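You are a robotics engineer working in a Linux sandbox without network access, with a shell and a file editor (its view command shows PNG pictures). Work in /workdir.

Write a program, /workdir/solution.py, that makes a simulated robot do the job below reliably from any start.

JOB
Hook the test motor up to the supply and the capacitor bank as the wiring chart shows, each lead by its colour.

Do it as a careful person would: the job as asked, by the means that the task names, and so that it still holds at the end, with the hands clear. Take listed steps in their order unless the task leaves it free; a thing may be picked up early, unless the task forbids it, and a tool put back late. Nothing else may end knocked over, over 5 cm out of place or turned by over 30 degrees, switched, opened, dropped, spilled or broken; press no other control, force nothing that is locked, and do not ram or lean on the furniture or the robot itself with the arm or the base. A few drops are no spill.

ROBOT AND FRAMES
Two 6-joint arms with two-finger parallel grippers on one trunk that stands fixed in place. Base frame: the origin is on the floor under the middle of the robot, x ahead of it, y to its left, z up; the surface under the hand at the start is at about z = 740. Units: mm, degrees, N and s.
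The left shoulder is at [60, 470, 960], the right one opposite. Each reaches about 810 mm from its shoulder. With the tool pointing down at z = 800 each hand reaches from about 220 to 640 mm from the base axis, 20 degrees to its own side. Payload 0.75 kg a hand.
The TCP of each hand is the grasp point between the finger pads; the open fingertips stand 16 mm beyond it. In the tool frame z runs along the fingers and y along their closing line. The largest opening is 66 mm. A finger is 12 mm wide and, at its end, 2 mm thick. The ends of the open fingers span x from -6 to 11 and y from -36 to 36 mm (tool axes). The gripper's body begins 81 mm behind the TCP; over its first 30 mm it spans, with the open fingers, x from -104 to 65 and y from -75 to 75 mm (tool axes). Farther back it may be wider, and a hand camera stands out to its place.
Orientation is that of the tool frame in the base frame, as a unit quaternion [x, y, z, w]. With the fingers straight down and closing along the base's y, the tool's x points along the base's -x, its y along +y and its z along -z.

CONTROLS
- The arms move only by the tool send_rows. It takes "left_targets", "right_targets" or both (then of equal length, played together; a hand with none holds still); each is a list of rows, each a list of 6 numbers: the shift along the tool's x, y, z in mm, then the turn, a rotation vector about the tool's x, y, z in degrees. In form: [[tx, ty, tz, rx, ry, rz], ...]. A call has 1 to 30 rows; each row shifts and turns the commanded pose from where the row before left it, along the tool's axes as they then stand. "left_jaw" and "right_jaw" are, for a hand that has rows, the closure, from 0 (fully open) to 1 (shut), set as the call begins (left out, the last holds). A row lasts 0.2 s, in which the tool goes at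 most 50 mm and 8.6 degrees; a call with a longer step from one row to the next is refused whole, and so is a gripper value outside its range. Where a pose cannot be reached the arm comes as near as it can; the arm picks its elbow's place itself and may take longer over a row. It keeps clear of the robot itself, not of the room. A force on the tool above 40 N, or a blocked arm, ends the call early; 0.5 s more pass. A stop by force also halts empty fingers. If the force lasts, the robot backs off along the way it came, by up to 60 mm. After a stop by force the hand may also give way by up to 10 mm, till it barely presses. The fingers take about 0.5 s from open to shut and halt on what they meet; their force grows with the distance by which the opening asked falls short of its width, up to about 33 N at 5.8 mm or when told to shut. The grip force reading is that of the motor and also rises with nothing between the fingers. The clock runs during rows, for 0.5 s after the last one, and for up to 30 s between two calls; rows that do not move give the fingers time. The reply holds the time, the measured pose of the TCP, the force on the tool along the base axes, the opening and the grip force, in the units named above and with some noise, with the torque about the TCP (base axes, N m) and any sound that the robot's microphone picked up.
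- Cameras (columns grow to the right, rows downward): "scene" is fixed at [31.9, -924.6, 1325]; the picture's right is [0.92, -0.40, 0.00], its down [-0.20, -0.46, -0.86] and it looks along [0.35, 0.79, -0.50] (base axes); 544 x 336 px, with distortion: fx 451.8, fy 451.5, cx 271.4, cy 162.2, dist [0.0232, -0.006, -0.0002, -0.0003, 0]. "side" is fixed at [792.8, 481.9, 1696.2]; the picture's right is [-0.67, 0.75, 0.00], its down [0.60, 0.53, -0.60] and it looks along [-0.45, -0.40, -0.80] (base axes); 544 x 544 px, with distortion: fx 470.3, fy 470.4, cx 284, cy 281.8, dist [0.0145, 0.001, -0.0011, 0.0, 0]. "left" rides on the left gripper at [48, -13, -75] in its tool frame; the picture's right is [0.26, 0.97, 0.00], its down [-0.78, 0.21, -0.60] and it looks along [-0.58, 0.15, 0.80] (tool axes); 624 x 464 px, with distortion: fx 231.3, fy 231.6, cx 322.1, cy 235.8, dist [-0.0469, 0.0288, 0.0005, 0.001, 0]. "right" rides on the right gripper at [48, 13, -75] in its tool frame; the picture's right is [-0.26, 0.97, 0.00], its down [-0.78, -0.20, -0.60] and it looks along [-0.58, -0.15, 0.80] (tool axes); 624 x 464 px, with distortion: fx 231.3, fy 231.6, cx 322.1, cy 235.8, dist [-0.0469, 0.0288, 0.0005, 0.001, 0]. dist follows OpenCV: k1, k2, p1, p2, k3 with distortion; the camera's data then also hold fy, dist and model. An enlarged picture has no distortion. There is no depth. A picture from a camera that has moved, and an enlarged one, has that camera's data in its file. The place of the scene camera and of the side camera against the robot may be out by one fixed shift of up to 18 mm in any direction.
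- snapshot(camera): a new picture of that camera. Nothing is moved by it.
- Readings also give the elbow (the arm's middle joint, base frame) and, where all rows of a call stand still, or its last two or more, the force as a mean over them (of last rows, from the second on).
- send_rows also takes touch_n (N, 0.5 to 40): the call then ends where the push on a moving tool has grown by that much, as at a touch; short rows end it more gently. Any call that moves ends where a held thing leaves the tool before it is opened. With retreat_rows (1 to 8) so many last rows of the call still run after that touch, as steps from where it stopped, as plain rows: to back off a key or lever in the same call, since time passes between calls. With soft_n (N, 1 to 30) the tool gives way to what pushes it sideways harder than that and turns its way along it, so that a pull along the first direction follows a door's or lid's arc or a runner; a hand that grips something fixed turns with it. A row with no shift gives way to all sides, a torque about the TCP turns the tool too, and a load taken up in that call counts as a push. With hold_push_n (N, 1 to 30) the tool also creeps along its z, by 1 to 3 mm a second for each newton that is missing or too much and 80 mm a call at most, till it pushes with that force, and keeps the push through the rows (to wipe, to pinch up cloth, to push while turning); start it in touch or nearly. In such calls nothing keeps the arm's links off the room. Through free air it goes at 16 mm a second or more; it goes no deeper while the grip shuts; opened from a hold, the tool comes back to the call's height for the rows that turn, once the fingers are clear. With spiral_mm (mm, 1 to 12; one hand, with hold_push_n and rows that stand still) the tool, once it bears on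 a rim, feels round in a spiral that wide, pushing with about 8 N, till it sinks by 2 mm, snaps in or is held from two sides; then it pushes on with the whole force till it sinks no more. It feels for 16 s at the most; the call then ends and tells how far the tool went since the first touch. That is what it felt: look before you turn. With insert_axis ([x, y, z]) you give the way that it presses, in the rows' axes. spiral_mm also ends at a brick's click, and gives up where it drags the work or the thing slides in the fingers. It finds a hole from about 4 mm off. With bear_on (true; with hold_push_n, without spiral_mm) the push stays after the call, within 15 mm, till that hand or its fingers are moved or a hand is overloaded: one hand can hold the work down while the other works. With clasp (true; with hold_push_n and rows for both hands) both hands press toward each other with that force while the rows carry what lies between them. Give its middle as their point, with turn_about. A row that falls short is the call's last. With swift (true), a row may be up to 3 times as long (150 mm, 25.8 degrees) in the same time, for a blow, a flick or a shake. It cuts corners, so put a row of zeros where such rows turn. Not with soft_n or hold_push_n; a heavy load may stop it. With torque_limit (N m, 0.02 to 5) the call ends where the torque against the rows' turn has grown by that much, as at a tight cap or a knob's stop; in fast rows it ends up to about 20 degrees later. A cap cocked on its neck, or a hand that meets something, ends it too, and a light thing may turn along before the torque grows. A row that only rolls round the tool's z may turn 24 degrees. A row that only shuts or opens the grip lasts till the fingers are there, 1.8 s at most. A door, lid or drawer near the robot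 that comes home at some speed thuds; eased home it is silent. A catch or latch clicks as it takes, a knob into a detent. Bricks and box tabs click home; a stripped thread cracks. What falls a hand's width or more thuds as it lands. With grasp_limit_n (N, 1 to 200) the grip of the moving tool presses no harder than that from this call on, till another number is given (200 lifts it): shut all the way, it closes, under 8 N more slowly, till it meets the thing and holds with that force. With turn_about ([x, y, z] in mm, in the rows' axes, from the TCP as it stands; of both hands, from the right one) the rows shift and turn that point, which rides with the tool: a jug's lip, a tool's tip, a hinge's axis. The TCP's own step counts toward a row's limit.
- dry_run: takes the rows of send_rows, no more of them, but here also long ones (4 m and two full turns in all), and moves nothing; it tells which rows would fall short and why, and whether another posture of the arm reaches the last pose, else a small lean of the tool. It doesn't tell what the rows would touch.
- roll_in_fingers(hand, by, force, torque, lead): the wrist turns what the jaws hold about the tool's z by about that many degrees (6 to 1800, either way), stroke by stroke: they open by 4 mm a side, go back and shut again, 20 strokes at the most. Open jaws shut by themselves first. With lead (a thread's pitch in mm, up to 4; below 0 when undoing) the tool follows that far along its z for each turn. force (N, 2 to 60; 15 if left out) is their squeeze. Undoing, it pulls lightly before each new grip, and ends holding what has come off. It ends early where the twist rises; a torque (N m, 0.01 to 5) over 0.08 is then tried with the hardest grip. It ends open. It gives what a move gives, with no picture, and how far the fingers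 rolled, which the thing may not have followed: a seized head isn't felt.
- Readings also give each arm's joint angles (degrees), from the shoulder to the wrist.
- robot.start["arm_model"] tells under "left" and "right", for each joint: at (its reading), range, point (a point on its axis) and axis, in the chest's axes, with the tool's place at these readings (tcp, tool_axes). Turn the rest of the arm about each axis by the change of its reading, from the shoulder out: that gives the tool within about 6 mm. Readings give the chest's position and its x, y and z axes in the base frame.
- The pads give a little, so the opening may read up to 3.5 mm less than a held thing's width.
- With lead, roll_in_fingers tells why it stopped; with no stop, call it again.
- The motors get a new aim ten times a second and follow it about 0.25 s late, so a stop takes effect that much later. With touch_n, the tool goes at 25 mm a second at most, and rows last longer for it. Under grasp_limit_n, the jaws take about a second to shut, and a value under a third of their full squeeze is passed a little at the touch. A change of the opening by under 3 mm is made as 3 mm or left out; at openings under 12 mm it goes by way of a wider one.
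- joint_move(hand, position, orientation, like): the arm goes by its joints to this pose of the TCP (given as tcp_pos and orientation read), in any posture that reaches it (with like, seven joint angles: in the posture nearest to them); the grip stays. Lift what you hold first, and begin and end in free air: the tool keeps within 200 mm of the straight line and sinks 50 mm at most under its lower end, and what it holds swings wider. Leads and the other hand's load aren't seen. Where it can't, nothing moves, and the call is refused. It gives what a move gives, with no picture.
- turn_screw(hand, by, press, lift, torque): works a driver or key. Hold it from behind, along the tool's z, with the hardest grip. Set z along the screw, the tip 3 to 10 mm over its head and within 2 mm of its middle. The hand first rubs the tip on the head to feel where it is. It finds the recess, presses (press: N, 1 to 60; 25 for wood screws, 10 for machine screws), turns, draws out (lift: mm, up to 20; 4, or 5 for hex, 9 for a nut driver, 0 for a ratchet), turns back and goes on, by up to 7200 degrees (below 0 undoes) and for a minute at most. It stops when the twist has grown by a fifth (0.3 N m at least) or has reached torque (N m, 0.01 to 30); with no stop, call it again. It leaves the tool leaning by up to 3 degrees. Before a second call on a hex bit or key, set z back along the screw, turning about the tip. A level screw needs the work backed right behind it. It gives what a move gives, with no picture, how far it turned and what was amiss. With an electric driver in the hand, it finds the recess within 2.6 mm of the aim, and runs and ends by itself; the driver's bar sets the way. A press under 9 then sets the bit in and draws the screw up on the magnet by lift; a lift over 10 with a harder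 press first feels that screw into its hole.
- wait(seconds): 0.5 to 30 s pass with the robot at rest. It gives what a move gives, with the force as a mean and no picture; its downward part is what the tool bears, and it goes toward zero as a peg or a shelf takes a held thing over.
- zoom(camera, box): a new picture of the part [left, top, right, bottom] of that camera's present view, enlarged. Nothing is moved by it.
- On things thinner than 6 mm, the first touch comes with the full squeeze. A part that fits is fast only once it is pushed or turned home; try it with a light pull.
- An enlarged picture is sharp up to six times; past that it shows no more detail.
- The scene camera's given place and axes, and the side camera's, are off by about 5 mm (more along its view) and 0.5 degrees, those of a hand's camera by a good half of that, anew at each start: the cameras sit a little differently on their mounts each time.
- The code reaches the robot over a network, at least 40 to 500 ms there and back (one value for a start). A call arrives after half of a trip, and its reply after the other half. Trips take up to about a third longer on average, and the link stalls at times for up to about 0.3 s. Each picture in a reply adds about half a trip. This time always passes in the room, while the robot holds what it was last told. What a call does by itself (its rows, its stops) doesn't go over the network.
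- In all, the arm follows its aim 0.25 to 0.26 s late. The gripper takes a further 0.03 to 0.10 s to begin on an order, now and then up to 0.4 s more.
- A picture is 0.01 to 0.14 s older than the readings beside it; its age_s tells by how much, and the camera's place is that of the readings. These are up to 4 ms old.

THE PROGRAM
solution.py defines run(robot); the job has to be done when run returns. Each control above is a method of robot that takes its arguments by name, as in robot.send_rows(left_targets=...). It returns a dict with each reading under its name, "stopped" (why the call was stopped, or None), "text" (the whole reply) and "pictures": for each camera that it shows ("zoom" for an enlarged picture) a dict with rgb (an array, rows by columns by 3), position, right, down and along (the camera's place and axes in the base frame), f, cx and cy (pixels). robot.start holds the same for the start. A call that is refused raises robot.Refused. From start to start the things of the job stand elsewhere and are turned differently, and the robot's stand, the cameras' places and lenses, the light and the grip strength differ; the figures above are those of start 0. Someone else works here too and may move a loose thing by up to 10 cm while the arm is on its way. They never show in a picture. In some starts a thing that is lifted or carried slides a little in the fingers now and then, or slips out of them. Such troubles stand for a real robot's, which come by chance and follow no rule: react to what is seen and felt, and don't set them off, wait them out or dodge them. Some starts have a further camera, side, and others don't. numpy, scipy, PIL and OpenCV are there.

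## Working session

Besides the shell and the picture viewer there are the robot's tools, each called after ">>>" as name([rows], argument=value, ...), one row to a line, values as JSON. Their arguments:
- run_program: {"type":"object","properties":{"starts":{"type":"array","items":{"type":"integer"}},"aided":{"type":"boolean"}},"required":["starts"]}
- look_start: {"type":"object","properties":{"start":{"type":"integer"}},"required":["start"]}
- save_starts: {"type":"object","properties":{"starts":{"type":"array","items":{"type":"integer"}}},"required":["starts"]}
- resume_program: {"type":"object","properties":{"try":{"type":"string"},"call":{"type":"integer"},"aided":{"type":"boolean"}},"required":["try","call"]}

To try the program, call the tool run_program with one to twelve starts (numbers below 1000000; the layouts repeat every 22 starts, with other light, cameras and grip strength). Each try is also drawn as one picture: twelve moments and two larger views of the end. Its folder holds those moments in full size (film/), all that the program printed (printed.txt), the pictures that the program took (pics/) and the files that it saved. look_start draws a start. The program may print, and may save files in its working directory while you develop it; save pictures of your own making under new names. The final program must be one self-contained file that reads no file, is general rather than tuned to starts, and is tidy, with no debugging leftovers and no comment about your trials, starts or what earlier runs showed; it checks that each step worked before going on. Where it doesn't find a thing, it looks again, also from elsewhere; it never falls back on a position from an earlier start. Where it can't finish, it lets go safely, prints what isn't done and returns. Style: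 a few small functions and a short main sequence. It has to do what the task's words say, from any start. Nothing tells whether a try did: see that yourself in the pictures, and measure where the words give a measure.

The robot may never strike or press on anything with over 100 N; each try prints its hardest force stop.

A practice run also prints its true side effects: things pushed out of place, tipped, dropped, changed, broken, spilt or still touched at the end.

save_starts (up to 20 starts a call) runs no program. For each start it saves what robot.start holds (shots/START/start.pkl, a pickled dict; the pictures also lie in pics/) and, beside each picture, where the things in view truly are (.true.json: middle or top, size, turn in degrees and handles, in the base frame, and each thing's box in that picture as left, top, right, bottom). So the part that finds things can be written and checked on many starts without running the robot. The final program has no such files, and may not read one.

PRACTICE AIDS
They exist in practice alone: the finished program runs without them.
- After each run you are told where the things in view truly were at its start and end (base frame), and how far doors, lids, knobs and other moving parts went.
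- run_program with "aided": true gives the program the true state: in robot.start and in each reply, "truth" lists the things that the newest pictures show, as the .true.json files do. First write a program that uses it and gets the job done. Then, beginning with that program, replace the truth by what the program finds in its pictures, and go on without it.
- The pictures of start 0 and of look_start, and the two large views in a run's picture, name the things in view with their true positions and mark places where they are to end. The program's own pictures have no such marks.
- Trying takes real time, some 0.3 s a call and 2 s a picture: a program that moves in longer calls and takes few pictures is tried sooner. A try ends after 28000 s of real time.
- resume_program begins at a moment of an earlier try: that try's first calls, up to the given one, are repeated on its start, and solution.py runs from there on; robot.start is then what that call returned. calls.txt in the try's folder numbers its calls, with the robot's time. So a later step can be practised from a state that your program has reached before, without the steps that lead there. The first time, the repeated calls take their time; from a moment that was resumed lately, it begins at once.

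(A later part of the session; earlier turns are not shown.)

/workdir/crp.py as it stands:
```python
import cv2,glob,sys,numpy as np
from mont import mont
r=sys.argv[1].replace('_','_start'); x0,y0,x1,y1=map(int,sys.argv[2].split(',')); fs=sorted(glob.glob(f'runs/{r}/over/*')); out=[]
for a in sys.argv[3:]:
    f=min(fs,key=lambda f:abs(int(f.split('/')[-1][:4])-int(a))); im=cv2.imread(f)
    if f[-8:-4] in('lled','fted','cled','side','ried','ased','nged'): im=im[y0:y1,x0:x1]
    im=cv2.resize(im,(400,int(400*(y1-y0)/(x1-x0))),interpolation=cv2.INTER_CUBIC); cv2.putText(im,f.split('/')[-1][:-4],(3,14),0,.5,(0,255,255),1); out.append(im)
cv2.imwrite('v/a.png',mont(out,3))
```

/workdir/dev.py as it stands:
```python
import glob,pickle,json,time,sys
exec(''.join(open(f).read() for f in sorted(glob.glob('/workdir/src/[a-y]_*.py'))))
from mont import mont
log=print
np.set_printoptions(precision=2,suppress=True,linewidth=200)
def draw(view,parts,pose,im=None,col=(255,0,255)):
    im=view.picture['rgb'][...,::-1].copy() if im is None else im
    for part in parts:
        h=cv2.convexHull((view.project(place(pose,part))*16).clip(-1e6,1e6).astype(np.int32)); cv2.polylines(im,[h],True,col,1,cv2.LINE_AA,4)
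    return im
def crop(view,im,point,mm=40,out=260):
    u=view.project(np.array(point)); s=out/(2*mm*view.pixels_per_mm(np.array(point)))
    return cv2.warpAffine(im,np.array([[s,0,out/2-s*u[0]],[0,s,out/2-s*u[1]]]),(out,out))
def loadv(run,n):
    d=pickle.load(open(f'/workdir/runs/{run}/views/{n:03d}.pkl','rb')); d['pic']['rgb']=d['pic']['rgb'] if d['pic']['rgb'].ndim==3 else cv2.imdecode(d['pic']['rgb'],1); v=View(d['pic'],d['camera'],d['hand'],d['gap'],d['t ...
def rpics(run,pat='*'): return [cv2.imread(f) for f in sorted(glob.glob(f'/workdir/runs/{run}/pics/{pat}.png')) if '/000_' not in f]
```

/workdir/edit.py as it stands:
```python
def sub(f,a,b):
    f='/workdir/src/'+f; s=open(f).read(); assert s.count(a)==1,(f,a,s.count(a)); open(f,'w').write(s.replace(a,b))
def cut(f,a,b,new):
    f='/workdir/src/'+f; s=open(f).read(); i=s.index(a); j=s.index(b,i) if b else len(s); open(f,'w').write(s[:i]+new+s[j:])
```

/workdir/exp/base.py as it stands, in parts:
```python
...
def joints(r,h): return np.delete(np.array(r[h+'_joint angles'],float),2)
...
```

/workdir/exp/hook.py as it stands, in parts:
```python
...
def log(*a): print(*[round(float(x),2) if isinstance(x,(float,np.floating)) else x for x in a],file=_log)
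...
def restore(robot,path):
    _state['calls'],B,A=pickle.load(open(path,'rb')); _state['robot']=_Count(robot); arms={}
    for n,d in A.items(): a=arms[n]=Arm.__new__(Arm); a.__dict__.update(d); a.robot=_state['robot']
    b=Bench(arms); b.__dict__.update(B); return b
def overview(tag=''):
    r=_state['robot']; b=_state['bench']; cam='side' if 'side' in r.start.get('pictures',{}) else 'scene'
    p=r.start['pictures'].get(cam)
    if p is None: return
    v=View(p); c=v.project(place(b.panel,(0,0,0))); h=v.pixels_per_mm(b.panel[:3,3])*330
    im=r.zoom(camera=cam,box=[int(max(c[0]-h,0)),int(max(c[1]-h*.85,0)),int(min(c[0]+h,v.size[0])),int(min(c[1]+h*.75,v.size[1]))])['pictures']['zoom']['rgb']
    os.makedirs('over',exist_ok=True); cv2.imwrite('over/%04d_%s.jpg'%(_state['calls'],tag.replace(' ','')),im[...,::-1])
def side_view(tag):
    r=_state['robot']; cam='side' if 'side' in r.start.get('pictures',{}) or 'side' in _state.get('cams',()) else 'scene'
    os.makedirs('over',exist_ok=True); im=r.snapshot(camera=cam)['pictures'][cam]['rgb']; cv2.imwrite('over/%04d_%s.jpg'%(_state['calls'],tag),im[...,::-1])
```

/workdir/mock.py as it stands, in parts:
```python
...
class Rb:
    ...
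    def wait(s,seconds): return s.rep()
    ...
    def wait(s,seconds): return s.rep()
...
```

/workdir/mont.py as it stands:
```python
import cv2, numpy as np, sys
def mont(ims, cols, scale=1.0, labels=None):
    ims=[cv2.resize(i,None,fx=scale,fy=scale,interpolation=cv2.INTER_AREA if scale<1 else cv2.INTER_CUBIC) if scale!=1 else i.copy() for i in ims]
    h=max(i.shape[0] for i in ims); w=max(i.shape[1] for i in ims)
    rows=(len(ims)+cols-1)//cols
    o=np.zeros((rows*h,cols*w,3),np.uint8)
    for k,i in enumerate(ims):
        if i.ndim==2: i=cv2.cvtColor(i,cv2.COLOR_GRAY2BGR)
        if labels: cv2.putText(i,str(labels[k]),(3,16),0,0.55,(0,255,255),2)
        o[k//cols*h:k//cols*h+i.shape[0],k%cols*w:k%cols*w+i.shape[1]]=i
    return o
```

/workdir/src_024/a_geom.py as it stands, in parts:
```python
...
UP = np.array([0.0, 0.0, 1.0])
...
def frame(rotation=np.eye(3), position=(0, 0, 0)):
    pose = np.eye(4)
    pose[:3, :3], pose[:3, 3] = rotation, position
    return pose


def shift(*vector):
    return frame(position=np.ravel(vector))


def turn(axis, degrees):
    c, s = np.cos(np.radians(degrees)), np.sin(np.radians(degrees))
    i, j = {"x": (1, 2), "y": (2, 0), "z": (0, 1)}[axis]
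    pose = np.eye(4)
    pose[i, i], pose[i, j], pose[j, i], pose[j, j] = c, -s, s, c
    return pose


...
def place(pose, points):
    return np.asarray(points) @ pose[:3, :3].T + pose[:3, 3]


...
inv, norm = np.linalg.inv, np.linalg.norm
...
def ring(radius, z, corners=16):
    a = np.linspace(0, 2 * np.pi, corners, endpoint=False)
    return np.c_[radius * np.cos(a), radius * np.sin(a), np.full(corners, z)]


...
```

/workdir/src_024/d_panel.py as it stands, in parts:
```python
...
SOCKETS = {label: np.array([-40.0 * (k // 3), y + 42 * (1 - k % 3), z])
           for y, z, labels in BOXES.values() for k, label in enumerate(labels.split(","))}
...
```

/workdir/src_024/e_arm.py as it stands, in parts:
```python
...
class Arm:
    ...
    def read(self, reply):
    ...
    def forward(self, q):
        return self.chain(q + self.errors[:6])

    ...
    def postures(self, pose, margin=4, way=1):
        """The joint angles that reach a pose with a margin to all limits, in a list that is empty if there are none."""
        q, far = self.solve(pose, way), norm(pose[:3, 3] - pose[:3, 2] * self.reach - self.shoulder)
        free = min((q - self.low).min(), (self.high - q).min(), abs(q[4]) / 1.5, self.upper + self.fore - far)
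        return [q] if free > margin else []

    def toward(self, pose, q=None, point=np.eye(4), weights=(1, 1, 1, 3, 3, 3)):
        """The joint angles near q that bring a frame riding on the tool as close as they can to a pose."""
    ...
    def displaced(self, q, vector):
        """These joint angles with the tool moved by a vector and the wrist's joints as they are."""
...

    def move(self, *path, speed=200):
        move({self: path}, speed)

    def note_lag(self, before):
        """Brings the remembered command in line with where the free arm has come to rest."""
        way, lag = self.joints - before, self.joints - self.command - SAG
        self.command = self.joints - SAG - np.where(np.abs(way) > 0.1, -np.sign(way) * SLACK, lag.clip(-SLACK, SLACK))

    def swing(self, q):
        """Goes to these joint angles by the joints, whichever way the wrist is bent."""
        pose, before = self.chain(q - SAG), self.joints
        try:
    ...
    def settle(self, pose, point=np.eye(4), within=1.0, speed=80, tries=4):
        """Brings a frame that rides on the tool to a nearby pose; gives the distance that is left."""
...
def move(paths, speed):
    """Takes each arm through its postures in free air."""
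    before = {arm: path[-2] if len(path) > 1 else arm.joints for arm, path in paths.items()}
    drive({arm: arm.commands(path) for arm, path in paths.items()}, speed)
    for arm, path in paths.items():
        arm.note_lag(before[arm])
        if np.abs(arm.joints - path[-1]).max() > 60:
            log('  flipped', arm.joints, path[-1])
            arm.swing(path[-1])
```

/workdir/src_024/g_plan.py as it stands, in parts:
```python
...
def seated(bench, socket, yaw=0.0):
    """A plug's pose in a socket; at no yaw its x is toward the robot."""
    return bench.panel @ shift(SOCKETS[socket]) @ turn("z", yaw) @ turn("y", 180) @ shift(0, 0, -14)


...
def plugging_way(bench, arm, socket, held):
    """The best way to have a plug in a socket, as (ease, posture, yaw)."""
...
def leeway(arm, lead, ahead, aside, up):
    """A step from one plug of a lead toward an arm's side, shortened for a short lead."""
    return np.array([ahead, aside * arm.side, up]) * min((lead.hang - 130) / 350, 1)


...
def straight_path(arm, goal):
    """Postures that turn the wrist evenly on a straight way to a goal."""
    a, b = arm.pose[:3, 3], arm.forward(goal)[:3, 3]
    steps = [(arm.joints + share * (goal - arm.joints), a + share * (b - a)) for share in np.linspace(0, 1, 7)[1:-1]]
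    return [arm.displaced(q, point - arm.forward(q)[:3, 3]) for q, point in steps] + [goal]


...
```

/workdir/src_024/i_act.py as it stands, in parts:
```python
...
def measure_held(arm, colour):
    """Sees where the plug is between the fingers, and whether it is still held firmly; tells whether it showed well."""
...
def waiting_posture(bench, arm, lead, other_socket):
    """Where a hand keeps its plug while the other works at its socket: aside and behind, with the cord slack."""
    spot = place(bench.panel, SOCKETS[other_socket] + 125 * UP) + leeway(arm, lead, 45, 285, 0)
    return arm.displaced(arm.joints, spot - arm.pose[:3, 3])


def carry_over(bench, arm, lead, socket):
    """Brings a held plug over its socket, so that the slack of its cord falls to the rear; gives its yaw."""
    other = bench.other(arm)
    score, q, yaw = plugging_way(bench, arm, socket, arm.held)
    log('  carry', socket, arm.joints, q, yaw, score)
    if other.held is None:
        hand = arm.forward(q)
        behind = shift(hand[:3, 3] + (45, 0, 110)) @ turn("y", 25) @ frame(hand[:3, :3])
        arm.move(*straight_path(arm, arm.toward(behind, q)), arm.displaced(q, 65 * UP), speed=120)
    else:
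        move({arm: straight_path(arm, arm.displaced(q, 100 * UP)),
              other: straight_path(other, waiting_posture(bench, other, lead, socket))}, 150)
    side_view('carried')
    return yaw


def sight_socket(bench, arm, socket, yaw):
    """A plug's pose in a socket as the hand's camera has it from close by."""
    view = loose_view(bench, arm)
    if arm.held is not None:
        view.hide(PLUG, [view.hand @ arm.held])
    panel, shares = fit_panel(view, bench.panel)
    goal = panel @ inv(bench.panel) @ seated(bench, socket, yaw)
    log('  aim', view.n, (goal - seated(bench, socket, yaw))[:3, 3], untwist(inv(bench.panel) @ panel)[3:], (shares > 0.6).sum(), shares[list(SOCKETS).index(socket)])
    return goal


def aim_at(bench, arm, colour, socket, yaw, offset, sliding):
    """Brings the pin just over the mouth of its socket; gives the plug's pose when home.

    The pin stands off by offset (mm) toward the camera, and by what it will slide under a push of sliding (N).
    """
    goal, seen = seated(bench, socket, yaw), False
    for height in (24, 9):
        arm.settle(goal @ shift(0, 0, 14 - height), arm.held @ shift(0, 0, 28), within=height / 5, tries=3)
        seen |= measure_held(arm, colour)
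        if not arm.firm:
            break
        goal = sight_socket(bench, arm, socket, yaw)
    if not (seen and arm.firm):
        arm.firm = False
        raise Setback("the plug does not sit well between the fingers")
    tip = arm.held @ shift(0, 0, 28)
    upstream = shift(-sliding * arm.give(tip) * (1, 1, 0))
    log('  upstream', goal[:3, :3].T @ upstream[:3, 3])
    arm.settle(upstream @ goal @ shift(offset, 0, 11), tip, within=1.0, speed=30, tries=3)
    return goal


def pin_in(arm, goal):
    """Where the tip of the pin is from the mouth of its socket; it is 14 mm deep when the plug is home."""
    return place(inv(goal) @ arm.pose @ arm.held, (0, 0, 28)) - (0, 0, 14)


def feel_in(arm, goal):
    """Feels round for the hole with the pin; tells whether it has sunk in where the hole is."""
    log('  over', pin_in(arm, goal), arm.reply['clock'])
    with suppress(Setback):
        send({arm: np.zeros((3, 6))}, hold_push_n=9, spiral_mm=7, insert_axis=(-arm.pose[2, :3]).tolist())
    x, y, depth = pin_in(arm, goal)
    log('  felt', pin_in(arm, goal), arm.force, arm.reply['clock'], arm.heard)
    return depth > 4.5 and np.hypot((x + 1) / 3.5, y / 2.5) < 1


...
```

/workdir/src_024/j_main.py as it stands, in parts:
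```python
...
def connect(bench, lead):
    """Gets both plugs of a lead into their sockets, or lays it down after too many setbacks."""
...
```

View /workdir/v/a.png

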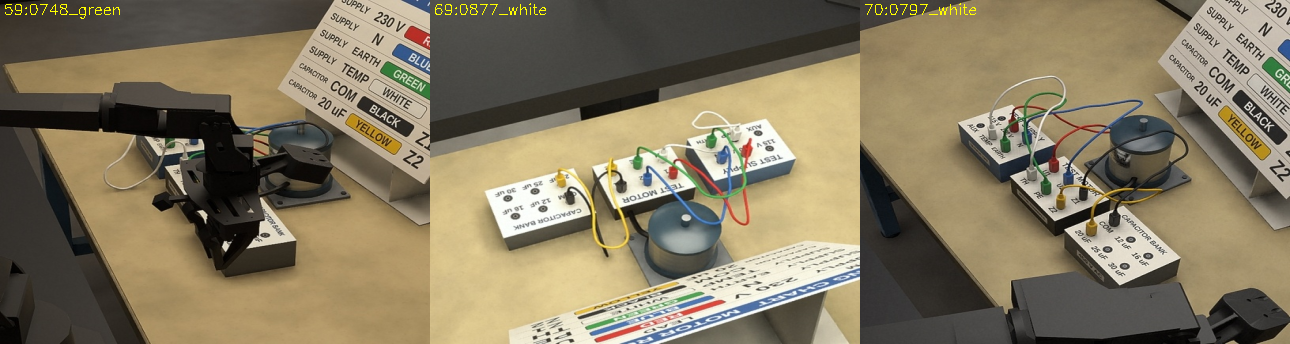

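```bash
cd /workdir && cat t51.py; python3 - <<'E'
import pickle,glob
for n in (234,235,236,237):
    d=pickle.load(open(f'/workdir/runs/024_start69/views/{n}.pkl','rb'))
    print(n,[t for t in d['truth'] or [] if 'white' in str(t) and 'plug' in str(t)])
E
for s in 59 69 70 88; do awk '/^  over/{p=$NF; t=$(NF-2); o=$0} /^  felt/{gsub(/[\[\]]/," "); gsub(/[\[\]]/," ",o); split(o,a," "); printf "push %s over %s %s felt %s %s %s t %.0f %s", p,a[2],a[3],$2,$3,$4,$8-t,$10; n=0} /^  press/{n=$2} /^  unload/{gsub(/[\[\]]/," "); print " -> " n, $2,$3,$4,$9}' runs/024_start$s/log.txt; done | sort -k2,2n
```

```text
import re,sys,glob,pickle,numpy as np
from dev import *
def vec(l,k=0): return np.array(re.findall(r'\[(.*?)\]',l)[k].replace(',',' ').split(),float)
R=sys.argv[1]; rows=[]
for f in sorted(glob.glob(f'runs/{R}_*/log.txt')):
    run=f[5:-8]; D=lambda n:pickle.load(open(f'runs/{run}/views/{n:03d}.pkl','rb'))
    last=sorted(glob.glob(f'runs/{run}/views/*.pkl'))[-1]; d=pickle.load(open(last,'rb')); P=d['panel']
    U=[np.array(x['centre']) for g in sorted(glob.glob(f'runs/{run}/views/*.pkl'))[::-1][:40] for x in (pickle.load(open(g,'rb'))['truth'] or []) if 'plug' in x['name'] and norm(np.array(x['centre'])-place(P,(0,0,7)))<9]
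    U=np.median(U,0)-(0,0,7); print(run,U,P[:3,3]); row=None; end=''
    for l in list(open(f))+['CHECKPOINT x']:
        if l.startswith(('CHECK','  held')) and row: print(row+end); row=None
        if l.startswith('CHECK'): col=l.split()[1]
        if l.startswith('  carry'): s=l[8:l.index('[')].strip(); yaw=float(l.split()[-2])
        if l.startswith('  held'): h=vec(l); hn=int(l.split()[1]); q=float(l.split()[-2])
        if l.startswith('  aim'): off=vec(l)
        if l.startswith('  upstream'): up=vec(l)
        if l.startswith('  over'):
            o=vec(l); t=float(l.split()[-1]); d=D(hn); pose=d['hand']@d['meant']@twist(h); bel=place(pose,(0,0,7))-place(d['panel'],SOCKETS[s])-off
            T=[x for x in d['truth'] if x['name']==col+' test plug']; T=min(T,key=lambda x:norm(np.array(x['centre'])-pose[:3,3])) if T else None
            if T: e=(turn('z',yaw)@turn('y',180))[:3,:3].T@(np.array(T['centre'])-U-SOCKETS[s]-bel); tr=f"e{e[0]:5.1f}{e[1]:5.1f}{e[2]:5.1f} t{T.get('tilt',-1):3d}/{np.degrees(np.arccos(-pose[2,2])):2.0f}"
            else: tr=' '*24
            row=f'{col[:3]} {s:5}{yaw:4.0f} v{hn:<3} h{h[0]:5.1f}{h[2]:5.1f}{h[4]:4.0f} q{q:.1f} {tr} |u{up[0]:5.1f}{up[1]:5.1f} o{o[0]:5.1f}{o[1]:5.1f}'; end=''
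        if l.startswith('  felt'): o=vec(l); row+=f' |f{o[0]:5.1f}{o[1]:5.1f}{o[2]:5.1f}{float(l.split("]")[-1].split()[0])-t:3.0f}s'+(' SNAP'*('snap' in l))
        if l.startswith('  press'): o=vec(l); end=f' |p{l.split()[1]:>4}{o[0]:5.1f}{o[1]:5.1f}{o[2]:5.1f}'+(' SNAP' if 'snap' in l else '')
234 [{'name': 'white test plug', 'centre': [361.0, 65.0, 825.0], 'size': [13.0, 13.0, 42.0], 'yaw': 0.0, 'tilt': 0, 'foot_top_z': [804.0, 846.0]}, {'name': 'white test plug', 'centre': [361.0, -58.0, 795.0], 'size': [13.0, 13.0, 42.0], 'yaw': 69.0, 'tilt': 1, 'foot_top_z': [774.0, 816.0]}]
235 [{'name': 'white test plug', 'centre': [361.0, 65.0, 825.0], 'size': [13.0, 13.0, 42.0], 'yaw': 0.0, 'tilt': 0, 'foot_top_z': [804.0, 846.0]}, {'name': 'white test plug', 'centre': [361.0, -58.0, 795.0], 'size': [13.0, 13.0, 42.0], 'yaw': 69.0, 'tilt': 1, 'foot_top_z': [774.0, 816.0]}]
236 [{'name': 'white test plug', 'centre': [361.0, 65.0, 806.0], 'size': [13.0, 13.0, 42.0], 'yaw': -2.0, 'tilt': 1, 'foot_top_z': [785.0, 828.0]}, {'name': 'white test plug', 'centre': [361.0, -58.0, 795.0], 'size': [13.0, 13.0, 42.0], 'yaw': 69.0, 'tilt': 0, 'foot_top_z': [774.0, 816.0]}]
237 [{'name': 'white test plug', 'centre': [361.0, 65.0, 806.0], 'size': [13.0, 13.0, 42.0], 'yaw': -2.0, 'tilt': 1, 'foot_top_z': [785.0, 828.0]}, {'name': 'white test plug', 'centre': [361.0, -58.0, 795.0], 'size': [13.0, 13.0, 42.0], 'yaw': 69.0, 'tilt': 0, 'foot_top_z': [774.0, 816.0]}]
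push 4 over 0.6 -2.3 felt -1.1 0.3 9.3 t 18  -> 20 -0.8 -0.2 13.7 snap
push 4 over 0.6 1.5 felt 1.3 1.1 8.4 t 10  -> 20 1.6 1. 13.7 snap
push 4 over 1.1 1.9 felt -2.3 0.2 1.2 t 18  -> 0 -13.1 8.6 0. 
push 4 over 1.3 -1.9 felt 0.3 -0.1 6.7 t 9  -> 25 0.8 0.3 13.5 snap
push 4 over 1.3 -2. felt -0.5 0.3 6.7 t 6  -> 20 -0.1 -0. 12.4 snap
push 4 over 1.5 -2.7 felt -0.9 0.1 7.5 t 8  -> 20 -0.5 -0.2 14. snap
push 4 over 1.5 1. felt -0.3 0.2 6.8 t 11  -> 20 -0.1 0.3 13.7 snap
push 4 over 1.6 1.5 felt 0.3 -0.1 7.9 t 6  -> 33 3.2 0.7 17.7 snap
push 4 over 1.9 1.2 felt 0.2 0.6 6.8 t 5  -> 20 1. 0.8 13.4 snap
push 4 over 1.9 2. felt -0.2 0.2 7.6 t 6  -> 20 0.8 0.8 14. snap
push 4 over 2.3 2.8 felt 0.2 0.6 7.6 t 8  -> 20 0.7 1.2 13.3 snap
push 4 over 2.4 0.2 felt -2.3 0.2 7.3 t 6  -> 29 0.3 0.6 14.9 snap
push 4 over 2.5 1.6 felt 0.3 0. 8.1 t 9  -> 20 0.8 0.3 13.3 snap
push 4 over 2.5 1.9 felt 0.4 -0. 5.7 t 6  -> 25 0.9 -0.2 13.6 snap
push 4 over 2.8 2.1 felt -0.4 0.2 7.8 t 8  -> 20 0.3 0.5 14.8 snap
push 4 over 4.7 4.5 felt -3.2 0.4 4.7 t 18  -> 32 0.3 0.2 16.5 snap
push 6 over 0.5 -3.3 felt -0.6 0.4 7.8 t 8  -> 20 -0.4 0.3 13.8 snap
push 6 over 1.2 -1.8 felt 1.1 0.8 6.2 t 6  -> 20 1.5 0.5 12.7 snap
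push 6 over 1.3 -3.3 felt -0.6 0.7 8.9 t 18  -> 14 -0.4 0.3 13.2 snap
push 6 over 1.4 -1.1 felt -1.6 0.9 8.6 t 6  -> 20 -1.2 0.4 13.8 snap
push 6 over 1.4 -1.5 felt -0.4 1. 7.5 t 4  -> 20 -0. 0.7 13.3 snap
push 6 over 1.4 -2.2 felt -1.1 -0. 14.2 t 16 snap -> 0 -1. 0.1 14.3 snap
push 6 over 1.6 1.1 felt 0.8 0.1 9.2 t 9  -> 20 1.2 0. 13.5 snap
push 6 over 1.6 2.5 felt -1. 0.2 8.7 t 11  -> 20 0.9 1.2 13.8 snap
push 6 over 1.7 -0.9 felt -0.1 0.1 8.4 t 18  -> 14 0.3 0.1 11.8 snap
push 6 over 1.7 -1.5 felt -1.1 1.1 9.4 t 18  -> 20 -0.6 0.6 14.4 snap
push 6 over 1.9 -1.5 felt -2. 0.8 9.1 t 10  -> 20 -1.1 -0.1 14.3 snap
push 6 over 2.1 -1.9 felt -0.3 0.6 8.1 t 8  -> 20 0.3 -0.3 12.7 snap
push 6 over 2.2 -1.8 felt -0.7 0.4 7.9 t 5  -> 20 0.1 0.3 13.5 snap
push 6 over 2.3 1.2 felt 0.3 0.3 9. t 8  -> 20 1.3 0.6 13.3 snap
push 6 over 2.6 2.6 felt -0.1 0.1 8.1 t 4  -> 20 1.2 0.6 13.8 snap
push 6 over 2.9 -3.6 felt -1. 0.3 6.8 t 5  -> 20 -0.1 -0.1 13.3 snap
push 9 over -0.2 -1.8 felt -1.7 -0.6 12.4 t 15 snap -> 0 -1.7 -0.6 12.4 snap
push 9 over -1.3 0.9 felt 0.5 0.7 8.7 t 6  -> 20 0.3 0.9 13.7 snap
push 9 over 1.1 0.8 felt -0. 0.5 13.4 t 15 snap -> 0 0.2 0.4 13.1 snap
push 9 over 1.3 1. felt 0. -0. 8.5 t 7  -> 20 0.5 0. 13.9 snap
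push 9 over 1.4 0.6 felt -0.1 -0.1 12.4 t 11  -> 14 -0.1 -0.1 13.2 snap
push 9 over 1.6 -1.6 felt -1.8 0.1 13.2 t 14 snap -> 0 -1.6 0.1 13.2 snap
push 9 over 1.6 1.8 felt -0.5 0.4 13.5 t 10 snap -> 0 -0.4 0.5 13.6 snap
push 9 over 1.9 -2. felt -1.2 1.1 11.7 t 11  -> 20 -0.5 0.6 14. snap
push 9 over 2. -2.7 felt -1.8 0.6 8.7 t 4  -> 20 -0.8 -0.1 13.7 snap
push 9 over 2.2 2.1 felt -0.2 -0.1 13.7 t 12 snap -> 0 0.1 -0. 13.7 snap
push 9 over 2.4 -1.7 felt -0.9 1.2 13.7 t 11 snap -> 0 -0.6 1.1 13.5 snap
push 9 over 2.4 -3.1 felt -1.5 0.3 7.8 t 3  -> 20 -0.4 -0.2 13.1 snap
push 9 over 2.5 -3.4 felt -1. 0.6 12.1 t 14 snap -> 0 -0.7 0.5 12.2 snap
push 9 over 3. 1.3 felt -2.9 0.1 8.4 t 6  -> 25 0.2 0.3 14.8 snap
push 9 over 3.1 -0.6 felt -1.3 -0. 9.7 t 6  -> 20 0.4 0.2 14.8 snap
push 9 over 3.1 0.7 felt -0.2 0.8 12.6 t 9 snap -> 0 0. 0.7 12.7 snap
push 9 over 4. -0.3 felt 0.8 0.1 7.7 t 8  -> 25 2.4 -0. 14.3 snap
```

```bash
cd /workdir && cat > t68.py <<'E'
from dev import *
ims=[]
for n in (233,235,236,237):
    v=loadv('024_start69',n); p=place(v.d['panel'],SOCKETS['TEMP']+(0,0,10)); ims.append(crop(v,v.picture['rgb'][...,::-1].copy(),p,55,320))
cv2.imwrite('v/a.png',np.hstack(ims))
E
python3 t68.py
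```

```text
(no output)
```

View /workdir/v/a.png

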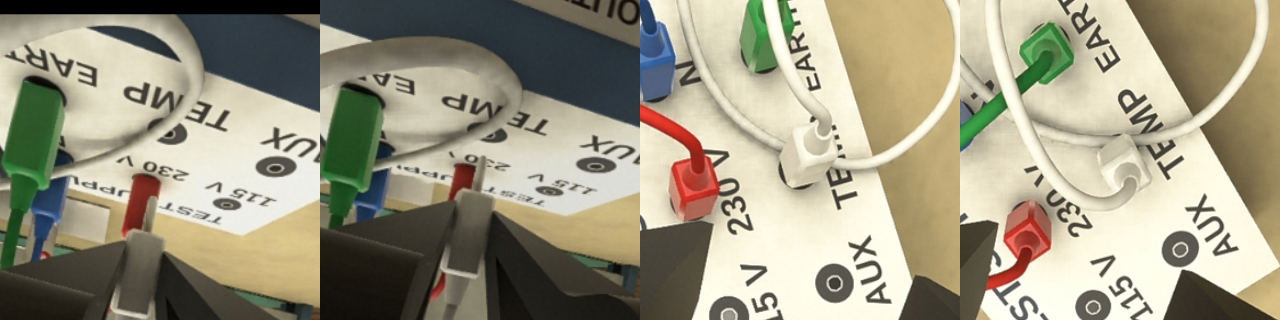

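```bash
cd /workdir; grep -H "^  aim" runs/02[124]_*/log.txt | awk '{if($NF<0.97) printf "%s %s %.2f; ", substr($1,6,11),$3,$NF}'; grep -c "^  aim" runs/02[124]_*/log.txt | tr '\n' ' '; python3 crp.py 024_69 130,150,430,420 827 832 849 854 873
```

```text
021_start26 173 0.96; 021_start33 256 0.00; 021_start33 257 0.00; 021_start33 277 0.90; 021_start33 285 0.87; 021_start33 289 0.89; 021_start33 298 0.87; 021_start33 302 0.74; 021_start33 304 0.68; 021_start33 305 0.00; 021_start33 306 0.00; 021_start66 118 0.77; 021_start66 120 0.65; 021_start66 122 0.73; 021_start66 124 0.78; 021_start66 126 0.75; 021_start66 128 0.81; 021_start66 133 0.81; 021_start66 135 0.86; 021_start66 137 0.77; 021_start66 139 0.79; 021_start66 158 0.88; 021_start66 160 0.88; 022_start25 271 0.12; 022_start25 288 0.00; 022_start25 300 0.00; 022_start25 317 0.00; 022_start31 165 0.00; 022_start31 257 0.00; 022_start48 173 0.00; 022_start48 193 0.00; 024_start69 233 0.85; 024_start69 235 0.82; runs/021_start26/log.txt:36 runs/021_start28/log.txt:24 runs/021_start33/log.txt:48 runs/021_start66/log.txt:36 runs/022_start25/log.txt:54 runs/022_start31/log.txt:54 runs/022_start37/log.txt:42 runs/022_start48/log.txt:35 runs/024_start59/log.txt:26 runs/024_start69/log.txt:24 runs/024_start70/log.txt:25 runs/024_start88/log.txt:24 
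```

View /workdir/v/a.png

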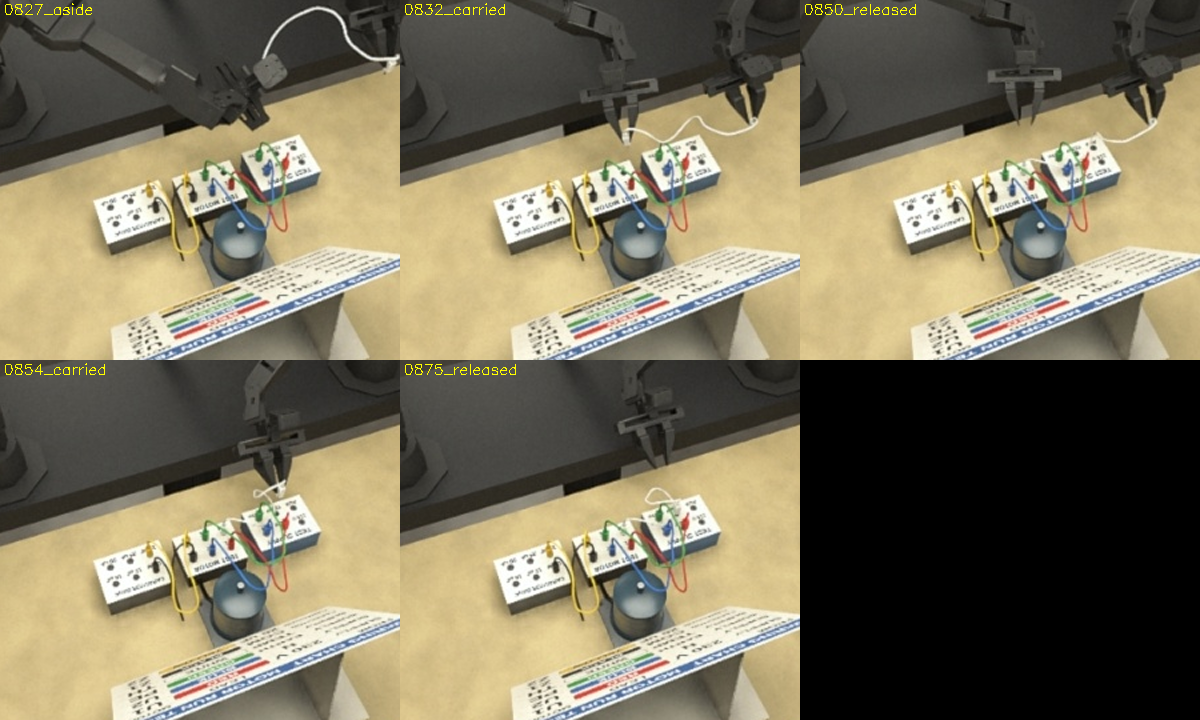

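```bash
cd /workdir && cat > t68.py <<'E'
from dev import *
ims=[]
for r,n in (('021_start26',173),('021_start33',277),('021_start33',289),('021_start33',302),('021_start66',118),('021_start66',128),('021_start66',137),('021_start66',158)):
    v=loadv(r,n); s=v.d['loc']['socket']; p=place(v.d['panel'],SOCKETS[s]+(0,0,5)); im=crop(v,v.picture['rgb'][...,::-1].copy(),p,50,300); cv2.putText(im,f'{r[-2:]} {n} {s}',(3,14),0,.5,(0,0,255)); ims.append(im)
cv2.imwrite('v/a.png',mont(ims,4))
E
python3 t68.py
```

```text
Traceback (most recent call last):
  File "/workdir/t68.py", line 4, in <module>
    v=loadv(r,n); s=v.d['loc']['socket']; p=place(v.d['panel'],SOCKETS[s]+(0,0,5)); im=crop(v,v.picture['rgb'][...,::-1].copy(),p,50,300); cv2.putText(im,f'{r[-2:]} {n} {s}',(3,14),0,.5,(0,0,255)); ims.append(im)
                    ~~~~~~~~~~^^^^^^^^^^
KeyError: 'socket'
```

View /workdir/v/a.png

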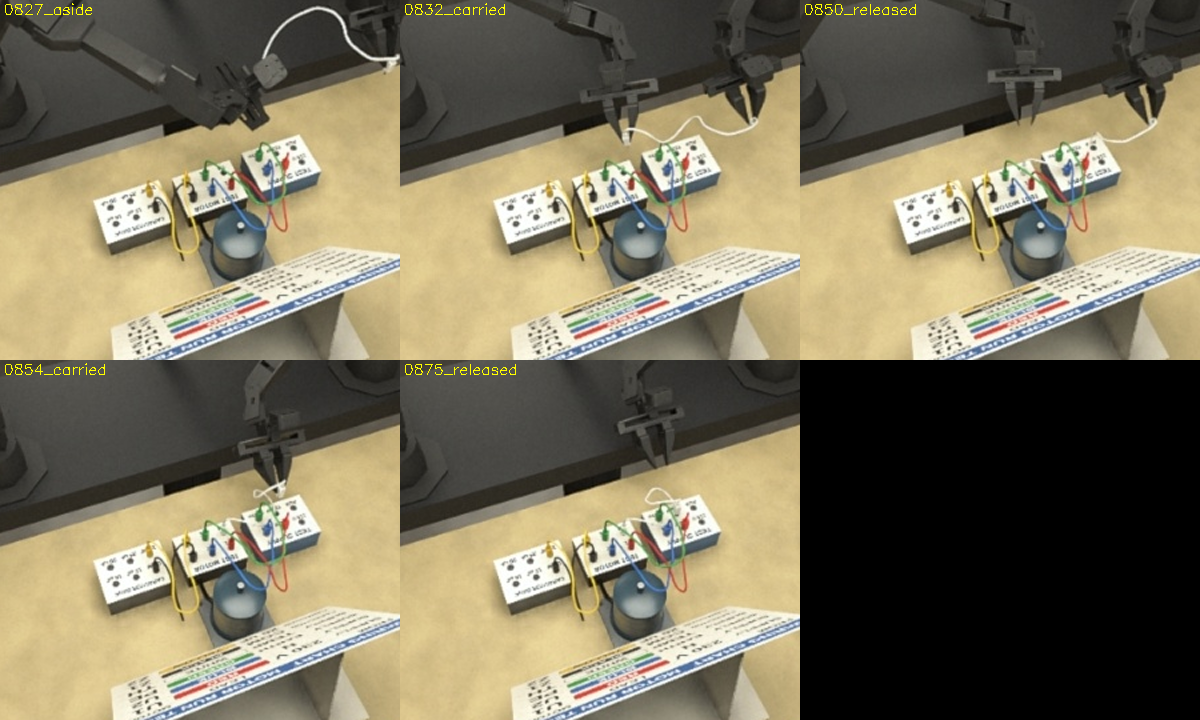

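```bash
cd /workdir && sed -i "s/s=v.d\['loc'\]\['socket'\]/s=min(SOCKETS,key=lambda s:norm(place(v.d['panel'],SOCKETS[s])[:2]-v.hand[:2,3]))/" t68.py && python3 t68.py
```

```text
(no output)
```

View /workdir/v/a.png

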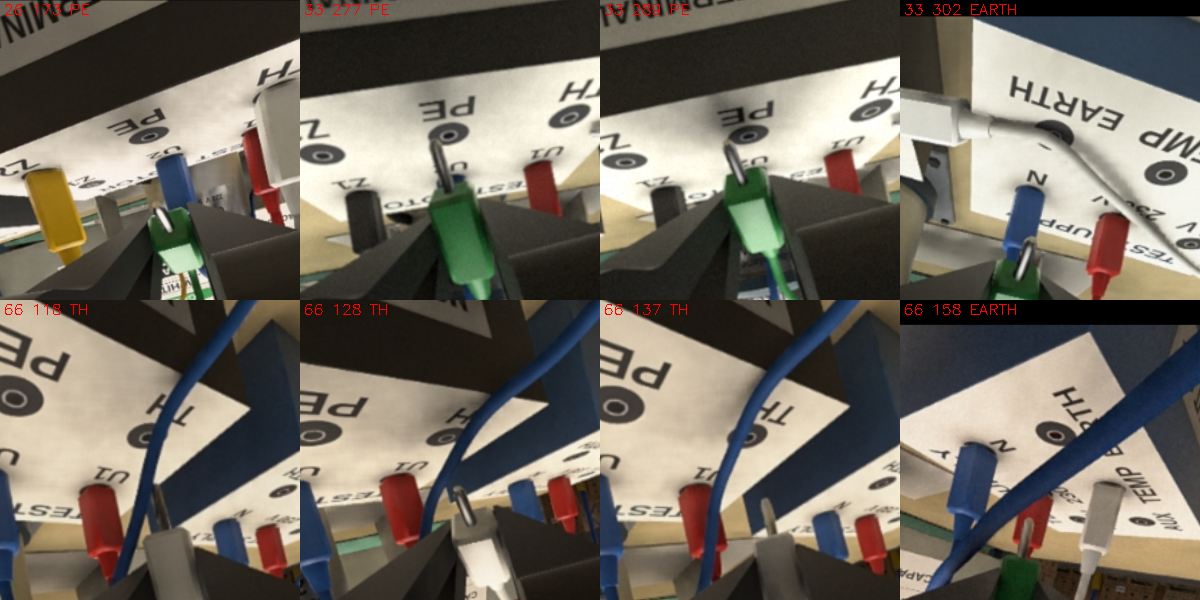

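```bash
cd /workdir && python3 - <<'E'
from edit import *
sub('e_arm.py','''    def move(self, *path, speed=200):
        move({self: path}, speed)
''','''    def move(self, *path, speed=200):
        """Goes through some postures; as rows may stick where the wrist is straight, it passes there by the joints."""
        way = np.sign(path[-1][4])
        if min(-way * self.joints[4], way * path[-1][4]) > 20:
            before, (beyond, *path) = ([q for q in path if side * q[4] > 8] for side in (-way, way))
            if before:
                move({self: before}, speed)
            self.swing(beyond)
        if path:
            move({self: path}, speed)
''')
sub('e_arm.py','if np.abs(arm.joints - path[-1]).max() > 60:','if np.abs((arm.joints - path[-1]) * (1, 1, 1, 1, 3, 1)).max() > 60:')
cut('i_act.py','def carry_over','def sight_socket','''def trailing_posture(arm, q, step):
    """A posture that is a step from another, with the held plug's cord pointing as far to the rear as can be."""
    hand = arm.forward(q)
    poses = [shift(hand[:3, 3] + step) @ turn("y", tilt) @ frame(hand[:3, :3]) for tilt in range(65, 0, -10)]
    return next((arm.toward(pose, q) for pose in poses if arm.postures(pose, margin=8)), arm.displaced(q, step))


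def carry_over(bench, arm, lead, socket):
    """Brings a held plug over its socket, the second of a lead so that the slack falls to the rear; gives its yaw."""
    other = bench.other(arm)
    score, q, yaw = plugging_way(bench, arm, socket, arm.held)
    log('  carry', socket, arm.joints, q, yaw, score)
    if other.held is None:
        for step in (leeway(arm, lead, 40, 40, 290), (50, 0, 100)):
            arm.move(*straight_path(arm, trailing_posture(arm, q, step)), speed=120)
            side_view('trailed')
        arm.read(arm.robot.wait(seconds=3))
        side_view('trailed')
        arm.move(*straight_path(arm, arm.displaced(q, 65 * UP)), speed=100)
    else:
        move({arm: straight_path(arm, arm.displaced(q, 100 * UP)),
              other: straight_path(other, waiting_posture(bench, other, lead, socket))}, 150)
    side_view('carried')
    return yaw


''')
sub('i_act.py','''    """A plug's pose in a socket as the hand's camera has it from close by."""''','''    """A plug's pose in a socket as the hand's camera has it from close by, and whether all of the socket shows."""''')
sub('i_act.py','''shares[list(SOCKETS).index(socket)])
    return goal
''','''shares[list(SOCKETS).index(socket)])
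    return goal, shares[list(SOCKETS).index(socket)] > 0.93


def sweep(arm, goal, height):
    """Stirs round a socket with the pin, to push away a cord that lies across it."""
    tip, mouth = arm.held @ shift(0, 0, 28), goal @ shift(0, 0, 14 - height)
    arm.settle(mouth, tip, speed=30, tries=2)
    for point in (*ring(14, 0, 8)[2:], *ring(14, 0, 8)[:3], (0, 8, -12)):
        arm.move(arm.toward(mouth @ shift(point), point=tip), speed=40)
        log('   sweep', pin_in(arm, goal), arm.force)
''')
cut('i_act.py','    goal, seen = seated(bench, socket, yaw), False','    if not (seen and arm.firm)','''    goal, seen, sweeps = seated(bench, socket, yaw), False, [0.0, 1.0]
    for height in (24, 24, 24, 9):
        if height == 9 or sweeps:
            arm.settle(goal @ shift(0, 0, 14 - height), arm.held @ shift(0, 0, 28), within=height / 5, tries=3)
            seen |= measure_held(arm, colour)
            if not arm.firm:
                break
            goal, free = sight_socket(bench, arm, socket, yaw)
            if free or height == 9:
                sweeps = []
            else:
                sweep(arm, goal, sweeps.pop())
''')
sub('i_act.py','''    goal = sight_socket(bench, arm, socket, yaw)
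    for way in (22, 0)''','''    goal, _ = sight_socket(bench, arm, socket, yaw)
    for way in (22, 0)''')
sub('i_act.py','hold_push_n=9, spiral_mm=7','hold_push_n=6, spiral_mm=6')
sub('i_act.py','depth > 4.5 and np.hypot((x + 1) / 3.5','depth > 4 and np.hypot((x + 0.7) / 3.5')
E
cat >> exp/hook.py <<'E'
def auto_restore(robot):
    import glob
    for f in sorted(glob.glob('/workdir/runs/*/log.txt'))[::-1]:
        for l in open(f):
            w=l.split()
            if l.startswith('CHECKPOINT') and abs(float(w[-3])-robot.start['clock'])<0.06:
                p=os.path.dirname(f)+'/cp_%s.pkl'%w[-5]
                if not os.path.exists(p): continue
                A=pickle.load(open(p,'rb'))[2]
                if norm(A['left']['read_pose'][:3,3]-robot.start['left_tcp_pos'])>5: continue
                b=restore(robot,p); log('restored',p); _state['cams']=('side',) if os.path.exists(os.path.dirname(f)+'/pics/000_side.png') else ()
                return b,next(x for x in b.leads if x.colour==w[1])
E
cat > exp/e12.py <<'E'
def run(robot):
    bench,lead=auto_restore(robot)
    connect(bench,lead)
    robot.wait(seconds=20); side_view('released')
E
sed -i "s/cam='side' if 'side' in r.start.get('pictures',{}) else 'scene'/cam='side' if 'side' in r.start.get('pictures',{}) or 'side' in _state.get('cams',()) else 'scene'/" exp/hook.py
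sed -i "s/'ried',/'ried','iled',/" crp.py
./mk.sh; python3 mock.py 4 459 0.2 20 & python3 mock.py 0 380 0.2 20; wait; ./mk.sh exp/e12.py; ls runs/024_start88/pics | head -5
```

```text
red twist -77; black twist 26; blue twist -83; yellow twist -125; green twist 63; white twist 68; mock done 4 871 room pick/advance -0; room plug_in/advance -1; slack change_places/hand_over 24; slack roll_over/hand_over 21
black twist 81; blue twist -110; red twist -100; green twist 25; white twist -188; Not done: the yellow lead is not plugged into 20 uF.
Not done: the yellow lead is not plugged into Z2.
mock done 0 1653 hands carry_over/plug_in 13; hands catch/hand_over 31; hands change_places/hand_over 17; hands hand_over/advance 18; hands plug_in/advance 4; hands roll_over/hand_over 48; room plug_in/advance -4; slack change_places/hand_over 21; slack roll_over/hand_over 13
000_left.json
000_left.png
000_right.json
000_right.png
000_scene.json
```

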